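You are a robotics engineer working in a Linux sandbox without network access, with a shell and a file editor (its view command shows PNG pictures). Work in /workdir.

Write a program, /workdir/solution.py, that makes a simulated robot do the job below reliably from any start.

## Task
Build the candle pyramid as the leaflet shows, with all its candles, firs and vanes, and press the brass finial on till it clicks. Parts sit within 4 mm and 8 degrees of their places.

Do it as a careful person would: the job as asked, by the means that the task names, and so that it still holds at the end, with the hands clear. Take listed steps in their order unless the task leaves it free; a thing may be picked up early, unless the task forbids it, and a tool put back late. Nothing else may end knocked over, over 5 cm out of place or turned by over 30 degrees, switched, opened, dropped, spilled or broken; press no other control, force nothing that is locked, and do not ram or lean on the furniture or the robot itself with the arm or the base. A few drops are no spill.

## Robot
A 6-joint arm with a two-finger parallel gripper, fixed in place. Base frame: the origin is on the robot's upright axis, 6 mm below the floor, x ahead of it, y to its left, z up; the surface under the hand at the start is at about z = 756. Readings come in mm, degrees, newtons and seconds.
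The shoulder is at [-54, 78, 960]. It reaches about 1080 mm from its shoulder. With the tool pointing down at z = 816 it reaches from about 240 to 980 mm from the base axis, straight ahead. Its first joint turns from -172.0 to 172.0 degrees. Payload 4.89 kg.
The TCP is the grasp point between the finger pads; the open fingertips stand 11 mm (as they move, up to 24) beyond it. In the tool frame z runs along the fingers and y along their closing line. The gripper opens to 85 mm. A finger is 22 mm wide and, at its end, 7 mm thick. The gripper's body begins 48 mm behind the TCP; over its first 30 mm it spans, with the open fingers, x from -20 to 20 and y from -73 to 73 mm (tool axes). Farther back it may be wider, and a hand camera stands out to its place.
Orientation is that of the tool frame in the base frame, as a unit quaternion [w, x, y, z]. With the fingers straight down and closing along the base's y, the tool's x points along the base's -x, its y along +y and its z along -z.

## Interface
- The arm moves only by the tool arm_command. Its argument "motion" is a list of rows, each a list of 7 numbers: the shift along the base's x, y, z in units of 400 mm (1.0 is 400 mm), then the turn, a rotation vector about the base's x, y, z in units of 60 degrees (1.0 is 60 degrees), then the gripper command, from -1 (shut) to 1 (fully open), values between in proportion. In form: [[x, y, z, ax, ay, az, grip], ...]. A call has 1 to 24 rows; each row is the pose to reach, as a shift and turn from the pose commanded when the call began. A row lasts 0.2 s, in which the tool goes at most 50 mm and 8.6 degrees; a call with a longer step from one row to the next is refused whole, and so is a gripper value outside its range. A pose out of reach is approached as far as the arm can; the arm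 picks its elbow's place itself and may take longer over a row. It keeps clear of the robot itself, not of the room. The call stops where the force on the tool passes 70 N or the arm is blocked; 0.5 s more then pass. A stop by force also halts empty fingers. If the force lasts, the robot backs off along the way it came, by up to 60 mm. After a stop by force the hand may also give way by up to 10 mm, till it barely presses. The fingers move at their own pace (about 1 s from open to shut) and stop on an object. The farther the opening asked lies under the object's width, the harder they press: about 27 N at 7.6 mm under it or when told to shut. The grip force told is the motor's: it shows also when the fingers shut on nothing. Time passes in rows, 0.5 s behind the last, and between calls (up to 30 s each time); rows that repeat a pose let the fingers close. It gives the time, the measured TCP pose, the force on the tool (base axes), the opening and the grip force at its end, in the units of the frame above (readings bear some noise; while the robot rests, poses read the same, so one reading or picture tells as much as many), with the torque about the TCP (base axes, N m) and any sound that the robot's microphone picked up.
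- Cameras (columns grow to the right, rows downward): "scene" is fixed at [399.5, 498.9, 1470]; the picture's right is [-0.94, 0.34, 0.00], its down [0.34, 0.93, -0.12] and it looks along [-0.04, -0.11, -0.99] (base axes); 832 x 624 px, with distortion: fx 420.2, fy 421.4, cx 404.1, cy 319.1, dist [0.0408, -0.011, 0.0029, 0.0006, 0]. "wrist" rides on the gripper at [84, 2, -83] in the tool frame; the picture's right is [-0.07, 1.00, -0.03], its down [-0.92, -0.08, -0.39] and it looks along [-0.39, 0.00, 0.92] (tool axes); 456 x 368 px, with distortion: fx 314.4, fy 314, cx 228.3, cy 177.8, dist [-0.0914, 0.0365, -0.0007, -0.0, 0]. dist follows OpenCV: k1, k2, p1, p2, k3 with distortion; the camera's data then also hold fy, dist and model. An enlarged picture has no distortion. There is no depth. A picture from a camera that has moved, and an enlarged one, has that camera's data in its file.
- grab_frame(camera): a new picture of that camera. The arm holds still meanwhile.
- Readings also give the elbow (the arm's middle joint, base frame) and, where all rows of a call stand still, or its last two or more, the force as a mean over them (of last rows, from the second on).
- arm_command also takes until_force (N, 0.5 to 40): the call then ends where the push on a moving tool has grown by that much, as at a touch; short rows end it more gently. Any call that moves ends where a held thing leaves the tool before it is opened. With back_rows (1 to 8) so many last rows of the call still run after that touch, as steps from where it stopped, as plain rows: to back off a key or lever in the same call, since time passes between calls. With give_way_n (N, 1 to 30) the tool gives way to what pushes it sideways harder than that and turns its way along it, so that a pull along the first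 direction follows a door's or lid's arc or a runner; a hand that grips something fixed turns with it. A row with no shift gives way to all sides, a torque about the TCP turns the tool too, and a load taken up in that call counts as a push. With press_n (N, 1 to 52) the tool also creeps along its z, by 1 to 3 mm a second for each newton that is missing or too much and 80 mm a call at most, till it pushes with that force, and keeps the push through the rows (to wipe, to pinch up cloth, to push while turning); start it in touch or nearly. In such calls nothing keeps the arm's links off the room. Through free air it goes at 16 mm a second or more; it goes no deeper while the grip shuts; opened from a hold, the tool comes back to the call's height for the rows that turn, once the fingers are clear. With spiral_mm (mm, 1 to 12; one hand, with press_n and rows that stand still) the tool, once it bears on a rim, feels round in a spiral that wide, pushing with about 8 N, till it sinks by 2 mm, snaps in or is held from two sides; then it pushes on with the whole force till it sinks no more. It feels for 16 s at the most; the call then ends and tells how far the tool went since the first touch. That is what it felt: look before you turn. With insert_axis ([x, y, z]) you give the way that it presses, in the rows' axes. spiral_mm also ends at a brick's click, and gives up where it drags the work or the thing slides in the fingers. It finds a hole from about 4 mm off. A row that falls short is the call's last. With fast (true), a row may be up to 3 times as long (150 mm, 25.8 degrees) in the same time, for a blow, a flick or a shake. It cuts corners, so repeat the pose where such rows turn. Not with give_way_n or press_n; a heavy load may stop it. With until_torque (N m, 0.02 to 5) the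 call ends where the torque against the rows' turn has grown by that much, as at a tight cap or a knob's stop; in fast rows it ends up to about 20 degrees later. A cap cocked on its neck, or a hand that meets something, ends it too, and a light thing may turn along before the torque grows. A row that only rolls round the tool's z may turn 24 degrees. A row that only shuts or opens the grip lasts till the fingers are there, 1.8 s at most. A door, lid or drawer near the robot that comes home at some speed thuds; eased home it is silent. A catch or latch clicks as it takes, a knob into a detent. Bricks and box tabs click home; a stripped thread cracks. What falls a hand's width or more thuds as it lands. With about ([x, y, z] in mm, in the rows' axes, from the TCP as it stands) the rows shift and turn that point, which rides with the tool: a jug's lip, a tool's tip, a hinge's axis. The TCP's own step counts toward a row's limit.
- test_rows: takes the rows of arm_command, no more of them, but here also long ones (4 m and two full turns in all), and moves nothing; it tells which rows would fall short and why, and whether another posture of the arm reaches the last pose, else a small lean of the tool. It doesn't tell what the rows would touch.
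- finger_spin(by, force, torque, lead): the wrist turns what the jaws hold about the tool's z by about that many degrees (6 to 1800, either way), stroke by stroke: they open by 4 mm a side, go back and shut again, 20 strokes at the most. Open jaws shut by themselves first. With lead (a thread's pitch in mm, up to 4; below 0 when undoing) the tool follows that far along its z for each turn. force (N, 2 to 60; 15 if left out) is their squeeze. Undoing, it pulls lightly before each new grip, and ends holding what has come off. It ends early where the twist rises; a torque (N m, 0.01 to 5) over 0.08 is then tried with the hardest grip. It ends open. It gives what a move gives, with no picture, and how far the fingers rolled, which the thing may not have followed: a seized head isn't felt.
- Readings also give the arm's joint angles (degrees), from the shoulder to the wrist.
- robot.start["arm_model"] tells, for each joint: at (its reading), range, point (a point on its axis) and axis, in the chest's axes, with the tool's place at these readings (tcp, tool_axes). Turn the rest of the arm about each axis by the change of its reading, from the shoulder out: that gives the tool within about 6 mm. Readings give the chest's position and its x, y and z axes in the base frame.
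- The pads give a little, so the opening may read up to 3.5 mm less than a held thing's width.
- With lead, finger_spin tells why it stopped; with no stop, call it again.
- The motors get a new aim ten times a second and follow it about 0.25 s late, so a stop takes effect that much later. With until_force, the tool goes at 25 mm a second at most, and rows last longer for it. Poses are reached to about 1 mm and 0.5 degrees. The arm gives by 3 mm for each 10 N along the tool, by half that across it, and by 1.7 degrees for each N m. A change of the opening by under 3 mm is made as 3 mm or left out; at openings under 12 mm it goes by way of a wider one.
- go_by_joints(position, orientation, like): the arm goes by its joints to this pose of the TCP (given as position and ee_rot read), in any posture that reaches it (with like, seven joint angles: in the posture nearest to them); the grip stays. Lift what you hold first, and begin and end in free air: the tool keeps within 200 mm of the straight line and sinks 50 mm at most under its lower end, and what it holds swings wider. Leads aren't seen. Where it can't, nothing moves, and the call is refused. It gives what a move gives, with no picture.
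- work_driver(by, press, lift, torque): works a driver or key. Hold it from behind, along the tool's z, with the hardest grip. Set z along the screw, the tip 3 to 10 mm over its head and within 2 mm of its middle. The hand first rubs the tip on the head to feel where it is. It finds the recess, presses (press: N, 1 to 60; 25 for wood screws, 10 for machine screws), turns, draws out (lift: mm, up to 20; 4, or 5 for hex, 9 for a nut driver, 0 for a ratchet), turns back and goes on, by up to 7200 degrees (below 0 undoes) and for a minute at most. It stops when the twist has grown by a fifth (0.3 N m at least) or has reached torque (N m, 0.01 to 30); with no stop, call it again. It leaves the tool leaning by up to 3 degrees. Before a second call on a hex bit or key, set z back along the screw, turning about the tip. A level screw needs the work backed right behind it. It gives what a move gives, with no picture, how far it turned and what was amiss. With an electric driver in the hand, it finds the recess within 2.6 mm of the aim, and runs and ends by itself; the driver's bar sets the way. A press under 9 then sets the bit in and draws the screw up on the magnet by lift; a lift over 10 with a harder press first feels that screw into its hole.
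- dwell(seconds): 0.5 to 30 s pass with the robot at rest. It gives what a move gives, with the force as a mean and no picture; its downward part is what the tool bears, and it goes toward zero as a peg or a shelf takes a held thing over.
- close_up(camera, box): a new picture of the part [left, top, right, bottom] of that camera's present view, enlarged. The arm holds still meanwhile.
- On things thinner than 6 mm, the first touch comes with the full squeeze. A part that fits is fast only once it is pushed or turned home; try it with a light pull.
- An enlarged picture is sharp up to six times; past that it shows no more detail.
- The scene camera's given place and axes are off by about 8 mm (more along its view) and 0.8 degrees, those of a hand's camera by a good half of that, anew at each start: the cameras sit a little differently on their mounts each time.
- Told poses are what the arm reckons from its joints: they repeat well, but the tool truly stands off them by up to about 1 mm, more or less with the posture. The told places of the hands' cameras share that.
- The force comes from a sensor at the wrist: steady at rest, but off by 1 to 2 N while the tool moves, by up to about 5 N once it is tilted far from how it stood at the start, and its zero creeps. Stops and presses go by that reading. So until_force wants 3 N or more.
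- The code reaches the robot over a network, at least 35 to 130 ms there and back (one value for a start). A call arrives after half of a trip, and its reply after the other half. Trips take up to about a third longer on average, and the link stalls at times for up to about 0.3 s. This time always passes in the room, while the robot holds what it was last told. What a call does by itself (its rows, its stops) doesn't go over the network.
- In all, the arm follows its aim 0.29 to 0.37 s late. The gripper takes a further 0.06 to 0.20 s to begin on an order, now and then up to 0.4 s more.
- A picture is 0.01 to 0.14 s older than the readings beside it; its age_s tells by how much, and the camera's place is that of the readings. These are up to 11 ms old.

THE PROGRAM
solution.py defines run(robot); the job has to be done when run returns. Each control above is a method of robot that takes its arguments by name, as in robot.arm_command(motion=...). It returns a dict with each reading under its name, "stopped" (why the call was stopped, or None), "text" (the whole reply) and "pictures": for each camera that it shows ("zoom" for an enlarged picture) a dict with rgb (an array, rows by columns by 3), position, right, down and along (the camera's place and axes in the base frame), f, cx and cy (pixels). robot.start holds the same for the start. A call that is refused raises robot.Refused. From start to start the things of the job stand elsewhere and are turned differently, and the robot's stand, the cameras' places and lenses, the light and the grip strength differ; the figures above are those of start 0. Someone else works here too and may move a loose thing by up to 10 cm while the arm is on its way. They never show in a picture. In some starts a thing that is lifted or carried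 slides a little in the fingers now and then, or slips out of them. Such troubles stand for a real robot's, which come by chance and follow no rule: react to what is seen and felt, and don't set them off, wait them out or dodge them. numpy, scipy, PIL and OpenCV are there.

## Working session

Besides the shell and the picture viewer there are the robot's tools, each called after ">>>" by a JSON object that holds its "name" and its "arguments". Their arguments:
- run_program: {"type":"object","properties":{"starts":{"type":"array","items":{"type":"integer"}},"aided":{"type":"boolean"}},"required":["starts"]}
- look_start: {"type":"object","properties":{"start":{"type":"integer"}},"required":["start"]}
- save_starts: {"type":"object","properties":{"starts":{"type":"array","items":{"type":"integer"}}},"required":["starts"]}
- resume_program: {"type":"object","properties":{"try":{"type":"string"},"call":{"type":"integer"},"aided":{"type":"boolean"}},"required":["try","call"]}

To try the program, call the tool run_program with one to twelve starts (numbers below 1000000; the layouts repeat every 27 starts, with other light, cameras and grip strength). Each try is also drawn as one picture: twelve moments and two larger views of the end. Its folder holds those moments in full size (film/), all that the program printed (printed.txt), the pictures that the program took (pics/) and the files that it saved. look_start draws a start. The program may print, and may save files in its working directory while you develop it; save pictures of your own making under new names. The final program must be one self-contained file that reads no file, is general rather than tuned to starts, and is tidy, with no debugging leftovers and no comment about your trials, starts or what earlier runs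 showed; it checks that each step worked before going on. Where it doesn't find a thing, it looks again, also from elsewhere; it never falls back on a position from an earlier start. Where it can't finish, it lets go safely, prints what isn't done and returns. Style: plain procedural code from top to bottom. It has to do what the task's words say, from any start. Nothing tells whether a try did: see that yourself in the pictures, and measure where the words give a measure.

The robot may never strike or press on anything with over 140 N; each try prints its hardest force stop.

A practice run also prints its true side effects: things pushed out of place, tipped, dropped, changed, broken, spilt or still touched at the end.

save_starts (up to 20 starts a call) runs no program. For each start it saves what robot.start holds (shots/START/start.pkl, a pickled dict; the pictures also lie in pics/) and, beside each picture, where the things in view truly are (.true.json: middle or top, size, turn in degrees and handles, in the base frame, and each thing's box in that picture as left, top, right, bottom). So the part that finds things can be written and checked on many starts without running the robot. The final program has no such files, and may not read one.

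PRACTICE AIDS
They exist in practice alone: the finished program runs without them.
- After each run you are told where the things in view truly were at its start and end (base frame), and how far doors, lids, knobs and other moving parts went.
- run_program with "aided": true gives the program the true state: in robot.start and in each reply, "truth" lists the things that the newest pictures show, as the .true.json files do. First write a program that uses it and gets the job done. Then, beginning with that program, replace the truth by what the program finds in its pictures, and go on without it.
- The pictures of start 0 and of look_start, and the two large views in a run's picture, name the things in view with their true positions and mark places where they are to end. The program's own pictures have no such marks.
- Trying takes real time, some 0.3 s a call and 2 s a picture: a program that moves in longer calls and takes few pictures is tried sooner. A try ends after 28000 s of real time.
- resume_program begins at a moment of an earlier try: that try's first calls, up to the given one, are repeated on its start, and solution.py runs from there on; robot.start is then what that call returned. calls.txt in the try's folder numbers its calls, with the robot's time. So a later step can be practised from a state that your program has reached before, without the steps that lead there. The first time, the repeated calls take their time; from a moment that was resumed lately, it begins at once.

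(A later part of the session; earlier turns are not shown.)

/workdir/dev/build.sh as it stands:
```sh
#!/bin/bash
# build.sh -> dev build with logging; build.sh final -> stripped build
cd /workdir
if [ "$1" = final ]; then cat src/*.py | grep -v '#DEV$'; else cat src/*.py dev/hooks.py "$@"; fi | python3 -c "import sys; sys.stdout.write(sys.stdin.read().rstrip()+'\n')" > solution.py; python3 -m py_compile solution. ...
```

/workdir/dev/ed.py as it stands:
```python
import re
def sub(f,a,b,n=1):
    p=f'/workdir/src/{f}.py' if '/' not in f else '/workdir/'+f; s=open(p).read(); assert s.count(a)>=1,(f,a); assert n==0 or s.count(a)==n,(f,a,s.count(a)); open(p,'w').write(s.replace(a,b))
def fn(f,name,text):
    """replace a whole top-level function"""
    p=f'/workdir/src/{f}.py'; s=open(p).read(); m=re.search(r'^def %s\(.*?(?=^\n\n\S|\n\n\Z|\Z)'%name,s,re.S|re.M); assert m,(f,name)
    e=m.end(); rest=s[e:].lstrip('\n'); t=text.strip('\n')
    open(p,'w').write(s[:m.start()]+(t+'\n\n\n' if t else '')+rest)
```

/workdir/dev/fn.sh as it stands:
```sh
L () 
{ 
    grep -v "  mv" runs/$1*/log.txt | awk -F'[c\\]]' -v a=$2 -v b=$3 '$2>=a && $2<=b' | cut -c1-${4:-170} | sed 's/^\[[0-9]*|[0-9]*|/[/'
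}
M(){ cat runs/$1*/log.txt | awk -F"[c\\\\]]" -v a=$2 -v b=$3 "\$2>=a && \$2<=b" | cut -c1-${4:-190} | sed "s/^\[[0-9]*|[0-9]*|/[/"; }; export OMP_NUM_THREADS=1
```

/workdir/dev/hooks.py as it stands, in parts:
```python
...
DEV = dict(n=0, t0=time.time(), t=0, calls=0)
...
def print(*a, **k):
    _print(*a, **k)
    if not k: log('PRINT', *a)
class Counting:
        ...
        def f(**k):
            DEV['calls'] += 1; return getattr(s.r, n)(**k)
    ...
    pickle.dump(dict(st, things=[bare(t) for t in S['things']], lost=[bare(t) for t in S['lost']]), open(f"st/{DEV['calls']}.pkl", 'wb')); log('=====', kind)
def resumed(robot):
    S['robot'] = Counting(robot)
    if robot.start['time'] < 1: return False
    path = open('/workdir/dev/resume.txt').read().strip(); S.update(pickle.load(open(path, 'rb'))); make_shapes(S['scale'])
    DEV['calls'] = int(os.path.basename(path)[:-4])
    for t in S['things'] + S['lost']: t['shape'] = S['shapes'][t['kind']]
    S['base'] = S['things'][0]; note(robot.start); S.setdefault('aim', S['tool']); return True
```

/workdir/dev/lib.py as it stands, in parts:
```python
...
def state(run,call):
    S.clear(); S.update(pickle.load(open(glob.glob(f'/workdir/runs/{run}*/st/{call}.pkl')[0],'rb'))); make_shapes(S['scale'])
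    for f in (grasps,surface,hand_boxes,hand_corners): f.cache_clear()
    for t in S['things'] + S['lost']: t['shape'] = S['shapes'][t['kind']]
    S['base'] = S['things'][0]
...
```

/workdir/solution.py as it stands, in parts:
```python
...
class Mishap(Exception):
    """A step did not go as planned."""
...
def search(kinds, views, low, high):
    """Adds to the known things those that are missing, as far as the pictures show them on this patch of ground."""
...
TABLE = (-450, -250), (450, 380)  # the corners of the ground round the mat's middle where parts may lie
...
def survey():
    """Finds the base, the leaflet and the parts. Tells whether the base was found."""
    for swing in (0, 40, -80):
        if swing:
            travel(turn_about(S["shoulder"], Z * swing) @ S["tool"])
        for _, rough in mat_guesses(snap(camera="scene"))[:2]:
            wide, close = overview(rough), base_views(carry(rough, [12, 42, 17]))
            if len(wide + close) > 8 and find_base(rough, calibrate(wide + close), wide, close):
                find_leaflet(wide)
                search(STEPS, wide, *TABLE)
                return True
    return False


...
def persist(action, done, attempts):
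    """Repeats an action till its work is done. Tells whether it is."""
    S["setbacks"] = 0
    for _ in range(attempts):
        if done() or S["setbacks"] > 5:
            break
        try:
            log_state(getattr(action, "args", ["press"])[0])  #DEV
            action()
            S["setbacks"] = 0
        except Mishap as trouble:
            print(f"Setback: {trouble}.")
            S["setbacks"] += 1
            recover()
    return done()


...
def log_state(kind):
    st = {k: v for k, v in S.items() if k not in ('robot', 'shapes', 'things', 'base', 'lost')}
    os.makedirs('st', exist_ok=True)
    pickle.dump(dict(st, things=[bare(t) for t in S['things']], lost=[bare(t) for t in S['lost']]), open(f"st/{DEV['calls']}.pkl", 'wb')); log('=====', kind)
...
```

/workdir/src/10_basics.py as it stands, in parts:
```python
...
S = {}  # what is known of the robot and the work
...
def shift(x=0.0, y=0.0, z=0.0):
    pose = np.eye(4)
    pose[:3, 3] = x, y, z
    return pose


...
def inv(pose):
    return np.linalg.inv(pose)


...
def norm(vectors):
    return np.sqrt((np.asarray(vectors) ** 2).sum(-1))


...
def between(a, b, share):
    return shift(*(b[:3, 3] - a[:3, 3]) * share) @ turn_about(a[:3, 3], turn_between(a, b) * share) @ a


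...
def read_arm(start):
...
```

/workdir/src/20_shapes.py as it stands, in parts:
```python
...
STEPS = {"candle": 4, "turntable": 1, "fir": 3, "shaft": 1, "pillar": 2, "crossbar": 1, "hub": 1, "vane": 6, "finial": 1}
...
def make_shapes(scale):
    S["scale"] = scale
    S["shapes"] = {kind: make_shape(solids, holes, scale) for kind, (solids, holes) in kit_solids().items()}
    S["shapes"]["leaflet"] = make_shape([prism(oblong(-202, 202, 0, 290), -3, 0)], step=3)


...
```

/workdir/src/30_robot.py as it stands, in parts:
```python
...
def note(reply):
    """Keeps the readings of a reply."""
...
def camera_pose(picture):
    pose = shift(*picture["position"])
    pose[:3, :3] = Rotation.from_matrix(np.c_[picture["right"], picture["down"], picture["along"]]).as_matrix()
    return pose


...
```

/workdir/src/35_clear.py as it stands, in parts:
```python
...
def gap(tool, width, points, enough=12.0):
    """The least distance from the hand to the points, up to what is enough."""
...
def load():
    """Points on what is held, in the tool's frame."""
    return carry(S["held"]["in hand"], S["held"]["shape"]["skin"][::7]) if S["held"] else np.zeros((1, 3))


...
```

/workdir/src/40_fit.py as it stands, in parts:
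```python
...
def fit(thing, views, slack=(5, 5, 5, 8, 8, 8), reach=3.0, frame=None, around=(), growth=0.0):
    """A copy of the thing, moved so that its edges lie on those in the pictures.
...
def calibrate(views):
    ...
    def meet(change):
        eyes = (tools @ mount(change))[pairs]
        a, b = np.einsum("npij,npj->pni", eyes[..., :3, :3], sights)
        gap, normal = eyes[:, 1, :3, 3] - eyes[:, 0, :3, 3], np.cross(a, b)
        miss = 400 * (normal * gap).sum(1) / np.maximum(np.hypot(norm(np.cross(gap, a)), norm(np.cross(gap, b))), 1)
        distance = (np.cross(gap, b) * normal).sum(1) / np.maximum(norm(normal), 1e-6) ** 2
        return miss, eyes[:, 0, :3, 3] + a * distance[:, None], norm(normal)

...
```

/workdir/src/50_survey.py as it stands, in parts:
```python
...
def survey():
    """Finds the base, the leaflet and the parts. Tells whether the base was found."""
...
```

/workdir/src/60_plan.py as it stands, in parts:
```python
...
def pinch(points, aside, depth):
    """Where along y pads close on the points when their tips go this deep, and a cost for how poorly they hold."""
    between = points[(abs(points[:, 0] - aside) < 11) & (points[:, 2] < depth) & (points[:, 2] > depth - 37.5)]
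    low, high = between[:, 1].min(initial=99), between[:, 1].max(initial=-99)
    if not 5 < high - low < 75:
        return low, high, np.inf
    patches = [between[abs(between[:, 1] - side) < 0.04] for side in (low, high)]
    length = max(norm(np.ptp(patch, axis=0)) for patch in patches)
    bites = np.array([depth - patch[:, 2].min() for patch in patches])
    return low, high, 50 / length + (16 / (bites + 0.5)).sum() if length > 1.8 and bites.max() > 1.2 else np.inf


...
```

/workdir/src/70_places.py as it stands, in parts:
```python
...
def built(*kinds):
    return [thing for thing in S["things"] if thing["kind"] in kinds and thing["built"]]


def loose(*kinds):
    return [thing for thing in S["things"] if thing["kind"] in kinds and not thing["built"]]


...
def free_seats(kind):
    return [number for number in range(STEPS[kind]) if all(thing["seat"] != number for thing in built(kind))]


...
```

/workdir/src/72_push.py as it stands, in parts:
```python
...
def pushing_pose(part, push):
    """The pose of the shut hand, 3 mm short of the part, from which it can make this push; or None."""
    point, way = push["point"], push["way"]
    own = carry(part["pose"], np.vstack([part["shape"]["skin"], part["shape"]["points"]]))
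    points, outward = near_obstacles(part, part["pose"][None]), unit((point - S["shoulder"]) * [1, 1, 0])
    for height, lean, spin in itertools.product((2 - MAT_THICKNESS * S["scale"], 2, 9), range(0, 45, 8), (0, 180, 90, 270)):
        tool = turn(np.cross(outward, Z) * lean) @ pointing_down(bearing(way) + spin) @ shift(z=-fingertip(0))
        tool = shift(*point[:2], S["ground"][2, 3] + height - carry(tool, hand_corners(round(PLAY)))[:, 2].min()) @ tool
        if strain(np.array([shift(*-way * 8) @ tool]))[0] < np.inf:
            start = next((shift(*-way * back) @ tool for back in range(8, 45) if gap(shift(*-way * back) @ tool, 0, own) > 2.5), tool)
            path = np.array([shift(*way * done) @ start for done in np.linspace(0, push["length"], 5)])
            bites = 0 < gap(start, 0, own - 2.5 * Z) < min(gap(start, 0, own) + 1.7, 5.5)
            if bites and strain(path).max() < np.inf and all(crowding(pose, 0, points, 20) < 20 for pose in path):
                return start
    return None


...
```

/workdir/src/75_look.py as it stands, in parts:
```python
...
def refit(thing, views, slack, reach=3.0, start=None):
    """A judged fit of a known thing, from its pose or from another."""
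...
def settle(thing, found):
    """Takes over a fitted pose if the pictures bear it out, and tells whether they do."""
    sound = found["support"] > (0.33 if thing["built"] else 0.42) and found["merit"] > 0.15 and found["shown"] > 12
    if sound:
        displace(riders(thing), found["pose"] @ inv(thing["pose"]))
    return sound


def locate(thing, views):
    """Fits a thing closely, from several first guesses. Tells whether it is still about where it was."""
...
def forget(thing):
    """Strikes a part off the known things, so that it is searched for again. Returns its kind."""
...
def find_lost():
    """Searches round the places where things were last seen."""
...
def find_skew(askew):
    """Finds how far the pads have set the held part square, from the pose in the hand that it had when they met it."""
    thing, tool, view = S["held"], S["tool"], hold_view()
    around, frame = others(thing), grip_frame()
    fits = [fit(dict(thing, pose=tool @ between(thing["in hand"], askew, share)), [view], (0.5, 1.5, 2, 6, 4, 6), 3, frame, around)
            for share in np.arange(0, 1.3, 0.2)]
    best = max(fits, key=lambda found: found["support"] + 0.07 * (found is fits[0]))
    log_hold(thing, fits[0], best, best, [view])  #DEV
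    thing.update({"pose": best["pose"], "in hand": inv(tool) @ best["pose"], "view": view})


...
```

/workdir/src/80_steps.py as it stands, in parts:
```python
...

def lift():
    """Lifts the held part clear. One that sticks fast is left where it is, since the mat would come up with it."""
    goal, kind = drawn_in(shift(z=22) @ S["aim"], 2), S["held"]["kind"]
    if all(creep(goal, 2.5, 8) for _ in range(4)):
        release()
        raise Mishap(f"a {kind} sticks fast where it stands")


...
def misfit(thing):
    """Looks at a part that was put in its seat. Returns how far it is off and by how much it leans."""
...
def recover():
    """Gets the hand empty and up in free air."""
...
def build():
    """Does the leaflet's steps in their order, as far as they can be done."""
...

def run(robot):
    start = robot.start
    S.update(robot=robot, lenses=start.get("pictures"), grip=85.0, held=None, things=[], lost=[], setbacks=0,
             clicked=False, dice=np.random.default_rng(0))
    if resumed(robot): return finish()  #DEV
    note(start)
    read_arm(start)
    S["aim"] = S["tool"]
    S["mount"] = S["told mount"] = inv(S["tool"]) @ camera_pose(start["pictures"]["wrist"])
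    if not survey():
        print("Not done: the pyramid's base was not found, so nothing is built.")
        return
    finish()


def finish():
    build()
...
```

View /workdir/dev/a.png

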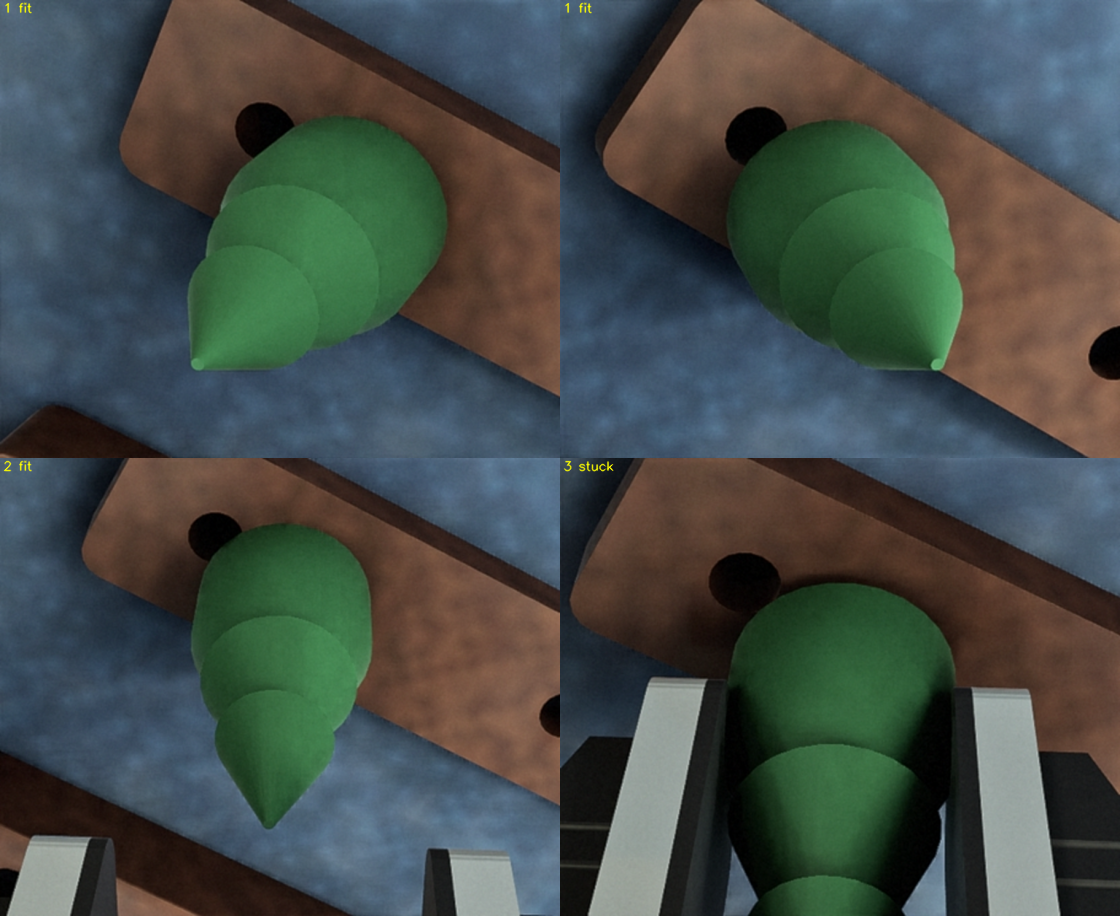

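```bash
cd /workdir && . dev/fn.sh && python3 - <<'E'
exec(open('dev/ed.py').read())
p='/workdir/src/80_steps.py'; s=open(p).read()
s=s[:s.index('def run(robot):')]+'''def run(robot):
    start = robot.start
    S.update(robot=robot, lenses=start["pictures"], grip=85.0, held=None, things=[], lost=[], setbacks=0,
             clicked=False, dice=np.random.default_rng(0))
    note(start)
    read_arm(start)
    S["aim"] = S["tool"]
    S["mount"] = S["told mount"] = inv(S["tool"]) @ camera_pose(start["pictures"]["wrist"])
    if not survey():
        print("Not done: the pyramid's base was not found, so nothing is built.")
        return
    build()
    recover()
    undone = [kind for kind in STEPS if free_seats(kind)] or ["the finial's click"] * (not S["clicked"])
    print(f"Not done: {', '.join(undone)}." if undone else "The pyramid is built.")
'''
open(p,'w').write(s)
p='/workdir/dev/hooks.py'; s=open(p).read()
s=s[:s.index('def resumed(robot):')]+'''_run = run
def run(robot):
    robot = Counting(robot)
    if robot.start['time'] < 1: return _run(robot)
    path = open('/workdir/dev/resume.txt').read().strip(); S.update(pickle.load(open(path, 'rb')), robot=robot); make_shapes(S['scale'])
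    DEV['calls'] = int(os.path.basename(path)[:-4])
    for t in S['things'] + S['lost']: t['shape'] = S['shapes'][t['kind']]
    S['base'] = S['things'][0]; note(robot.start); build(); recover(); print('end', [k for k in STEPS if free_seats(k)], S['clicked'])
'''
open(p,'w').write(s)
E
bash dev/build.sh; cat > /tmp/a.py <<'E'
exec(open('/workdir/dev/lib.py').read())
import traceback
state('023_start266',886)
look=lambda *a,**k: False
set_grip=lambda *a,**k: None
for n in ('log','log_fit','log_search','log_hold'): globals()[n]=lambda *a,**k: None
def T(name,f):
    try: print(name, f())
    except Exception as e: print(name,'EXC',type(e).__name__,e, traceback.format_exc().splitlines()[-4:-2])
for t in [loose('vane')[0],loose('finial')[0],built('hub')[0],built('turntable')[0],built('candle')[0]]:
    T('locate '+t['kind'],lambda: locate(t,[]))
    T('refit',lambda: settle(t,refit(t,[],(1,1,1,1,1,1))))
T('search',lambda: (forget(loose('vane')[0]), find_lost()))
T('base',find_base_again)
T('misfit',lambda: misfit(built('vane')[0]))
E
python3 /tmp/a.py 2>&1 | cut -c1-260
```

```text
2082 solution.py
locate vane False
refit False
locate finial False
refit False
locate hub False
refit False
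locate turntable False
refit False
locate candle False
refit False
search ('vane', None)
base None
misfit EXC Mishap the vane is not in its place ['                       ~~~~~~^^^^^^^^^^^^^^^^^^', '  File "/workdir/src/80_steps.py", line 236, in misfit']
```

```bash
cd /workdir && . dev/fn.sh && python3 - <<'E'
exec(open('dev/ed.py').read())
sub('50_survey','"""Finds the base, the leaflet and the parts. Tells whether the base was found."""','"""Finds the base, the leaflet and the parts."""')
sub('50_survey','''                search(STEPS, wide, *TABLE)
                return True
    return False''','''                search(STEPS, wide, *TABLE)
                return
    raise Mishap("the pyramid's base can't be found")''')
sub('80_steps','''    if not survey():
        print("Not done: the pyramid's base was not found, so nothing is built.")''','''    if not persist(survey, lambda: built("base"), 2):
        print("Not done: nothing is built.")''')
sub('80_steps','log_state(getattr(action, "args", ["press"])[0])','log_state(getattr(action, "args", ["other"])[0])')
E
bash dev/build.sh final; cat > dev/lint.py <<'E'
import ast,re,builtins
s=open('/workdir/solution.py').read(); T=ast.parse(s)
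defs=[n.name for n in T.body if isinstance(n,(ast.FunctionDef,ast.ClassDef))]+[x.id for n in T.body if isinstance(n,ast.Assign) for t in n.targets for x in ast.walk(t) if isinstance(x,ast.Name)]+[a.asname or a.name for n in T.body if isinstance(n,(ast.Import,ast.ImportFrom)) for a in n.names]
used={x.id for x in ast.walk(T) if isinstance(x,ast.Name) and isinstance(x.ctx,ast.Load)}
print('unused',[d for d in defs if d not in used]); print('dups',{d for d in defs if defs.count(d)>1})
for f in T.body:
    if isinstance(f,ast.FunctionDef):
        st={x.id for x in ast.walk(f) if isinstance(x,ast.Name) and isinstance(x.ctx,ast.Store)}|{a.arg for a in ast.walk(f) if isinstance(a,ast.arg)}|{x.name for x in ast.walk(f) if isinstance(x,(ast.FunctionDef,ast.ExceptHandler)) and x is not f}
        ld={x.id for x in ast.walk(f) if isinstance(x,ast.Name) and isinstance(x.ctx,ast.Load)}
        if st-ld-{'_',None}: print(f.name,'unused local',st-ld-{'_',None})
        if ld-st-set(defs)-set(dir(builtins)): print(f.name,'UNDEFINED',ld-st-set(defs)-set(dir(builtins)))
        if st&set(defs): print(f.name,'shadows',st&set(defs))
print('long',[(i+1,len(l)) for i,l in enumerate(s.splitlines()) if len(l)>128])
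print([l for l in s.splitlines() if re.search(r'\blog[_(]|DEV|pickle|open\(|truth',l) and 'np.log' not in l])
E
python3 dev/lint.py; grep -n "#" solution.py | grep -v "# -----" | cut -c1-170; python3 -c "
import numpy as np; a=np.random.default_rng().integers(2000,999999,12); print(a.tolist(), (a%27).tolist())"
```

```text
2013 solution.py
unused ['run']
dups set()
posture shadows {'lift'}
pose_at shadows {'lift'}
calibrate shadows {'gap'}
pinch shadows {'between'}
long [(1371, 134), (1567, 131)]
['# Colours as log(red / green) and log(blue / green): the palest and the deepest shade, and the tolerance.']
11:# Lengths are in mm and angles in degrees. A pose is a 4 x 4 matrix.
13:S = {}  # what is known of the robot and the work
227:# The kit at its full size; the base tells the size of the one on the table.
232:# Mat, base and racks are one piece. Places on the mat count from its middle; a rack has a size and a place.
250:LYING = dict.fromkeys(ROUND, 90) | {"fir": 103}  # how far a round part is tipped when it lies
251:VANE_ROLL = -30  # how a loose vane comes to rest about its length
252:# Colours as log(red / green) and log(blue / green): the palest and the deepest shade, and the tolerance.
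259:FAINT = {"finial": 0.6, "fir": 0.8, "pillar": 0.8}  # the share of their edges that show
565:ONE = np.float32(100)  # large maps are kept as whole numbers, in which this stands for 1
721:LEVELS = np.r_[-8:44:4, 44:190:8]  # heights over the mat at which the pictures are laid on one another
816:    best = (best - 0.8 * cv2.blur(best, (9, 9))) * allowed  # wood grain scores all over, a thing only where it is
930:TABLE_HEIGHT = 756.0  # roughly; the pictures give the true one
931:TABLE = (-450, -250), (450, 380)  # the corners of the ground round the mat's middle where parts may lie
1045:# Where each part may be held: x and z in its own frame, how far the closing line is rolled from its y about its x,
1046:# and how far it is then swung about its z.
1053:SKEWS = {"vane": (0, 15, -15, 30, -30), "crossbar": (0, 7, -7, 14, -14)}  # how far the pads may stand askew on flat sides
1054:PITCHES = [45, -45, 55, -55, *range(-120, 121, 10)]  # how the hand may lean about the closing line
1055:DEPTHS = (-6, -4.5, -3, -1.5, 0, 1.2, 2.5, 4, 5.5, 10, 18)  # how far the fingertips may go past the hold
1056:PLAY = 6.5  # how much wider than a part the fingers open
1198:# For each part: the part that carries it, its seats on that part and how deep it goes on or in.
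1208:ROTOR_ROOM = 185  # from this far off the pyramid's axis the hand gets down past the vanes
1324:EASY_REACH = 880  # how far from the shoulder the hand can still point any way
1393:# First guesses for a slide in the fingers: sideways, downward and turned about the closing line.
1396:FLIP_HEIGHTS = {"finial": 18, "vane": 5}  # turned over about this height, these look much the same
[719276, 535459, 10611, 549536, 975359, 522692, 90817, 579964, 532859, 188119, 25306, 98981] [23, 22, 0, 5, 11, 26, 16, 4, 14, 10, 7, 26]
```

```bash
cd /workdir && . dev/fn.sh && python3 - <<'E'
exec(open('dev/ed.py').read())
sub('80_steps','def lift():','def lift_clear():')
sub('80_steps','    lift()\n','    lift_clear()\n')
sub('40_fit','''        gap, normal = eyes[:, 1, :3, 3] - eyes[:, 0, :3, 3], np.cross(a, b)
        miss = 400 * (normal * gap).sum(1) / np.maximum(np.hypot(norm(np.cross(gap, a)), norm(np.cross(gap, b))), 1)
        distance = (np.cross(gap, b) * normal)''','''        apart, normal = eyes[:, 1, :3, 3] - eyes[:, 0, :3, 3], np.cross(a, b)
        miss = 400 * (normal * apart).sum(1) / np.maximum(np.hypot(norm(np.cross(apart, a)), norm(np.cross(apart, b))), 1)
        distance = (np.cross(apart, b) * normal)''')
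sub('60_plan','''    between = points[(abs(points[:, 0] - aside) < 11) & (points[:, 2] < depth) & (points[:, 2] > depth - 37.5)]
    low, high = between[:, 1].min(initial=99), between[:, 1].max(initial=-99)''','''    caught = points[(abs(points[:, 0] - aside) < 11) & (points[:, 2] < depth) & (points[:, 2] > depth - 37.5)]
    low, high = caught[:, 1].min(initial=99), caught[:, 1].max(initial=-99)''')
sub('60_plan','[between[abs(between[:, 1] - side) < 0.04] for','[caught[abs(caught[:, 1] - side) < 0.04] for')
sub('72_push','''            start = next((shift(*-way * back) @ tool for back in range(8, 45) if gap(shift(*-way * back) @ tool, 0, own) > 2.5), tool)
''','''            backed_off = (shift(*-way * back) @ tool for back in range(8, 45))
            start = next((pose for pose in backed_off if gap(pose, 0, own) > 2.5), tool)
''')
sub('75_look','''    fits = [fit(dict(thing, pose=tool @ between(thing["in hand"], askew, share)), [view], (0.5, 1.5, 2, 6, 4, 6), 3, frame, around)
            for share in np.arange(0, 1.3, 0.2)]
''','''    starts = [tool @ between(thing["in hand"], askew, share) for share in np.arange(0, 1.3, 0.2)]
    fits = [fit(dict(thing, pose=start), [view], (0.5, 1.5, 2, 6, 4, 6), 3, frame, around) for start in starts]
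''')
E
bash dev/build.sh final; python3 dev/lint.py; bash dev/build.sh
```

```text
2014 solution.py
unused ['run']
dups set()
long []
['# Colours as log(red / green) and log(blue / green): the palest and the deepest shade, and the tolerance.']
2083 solution.py
```

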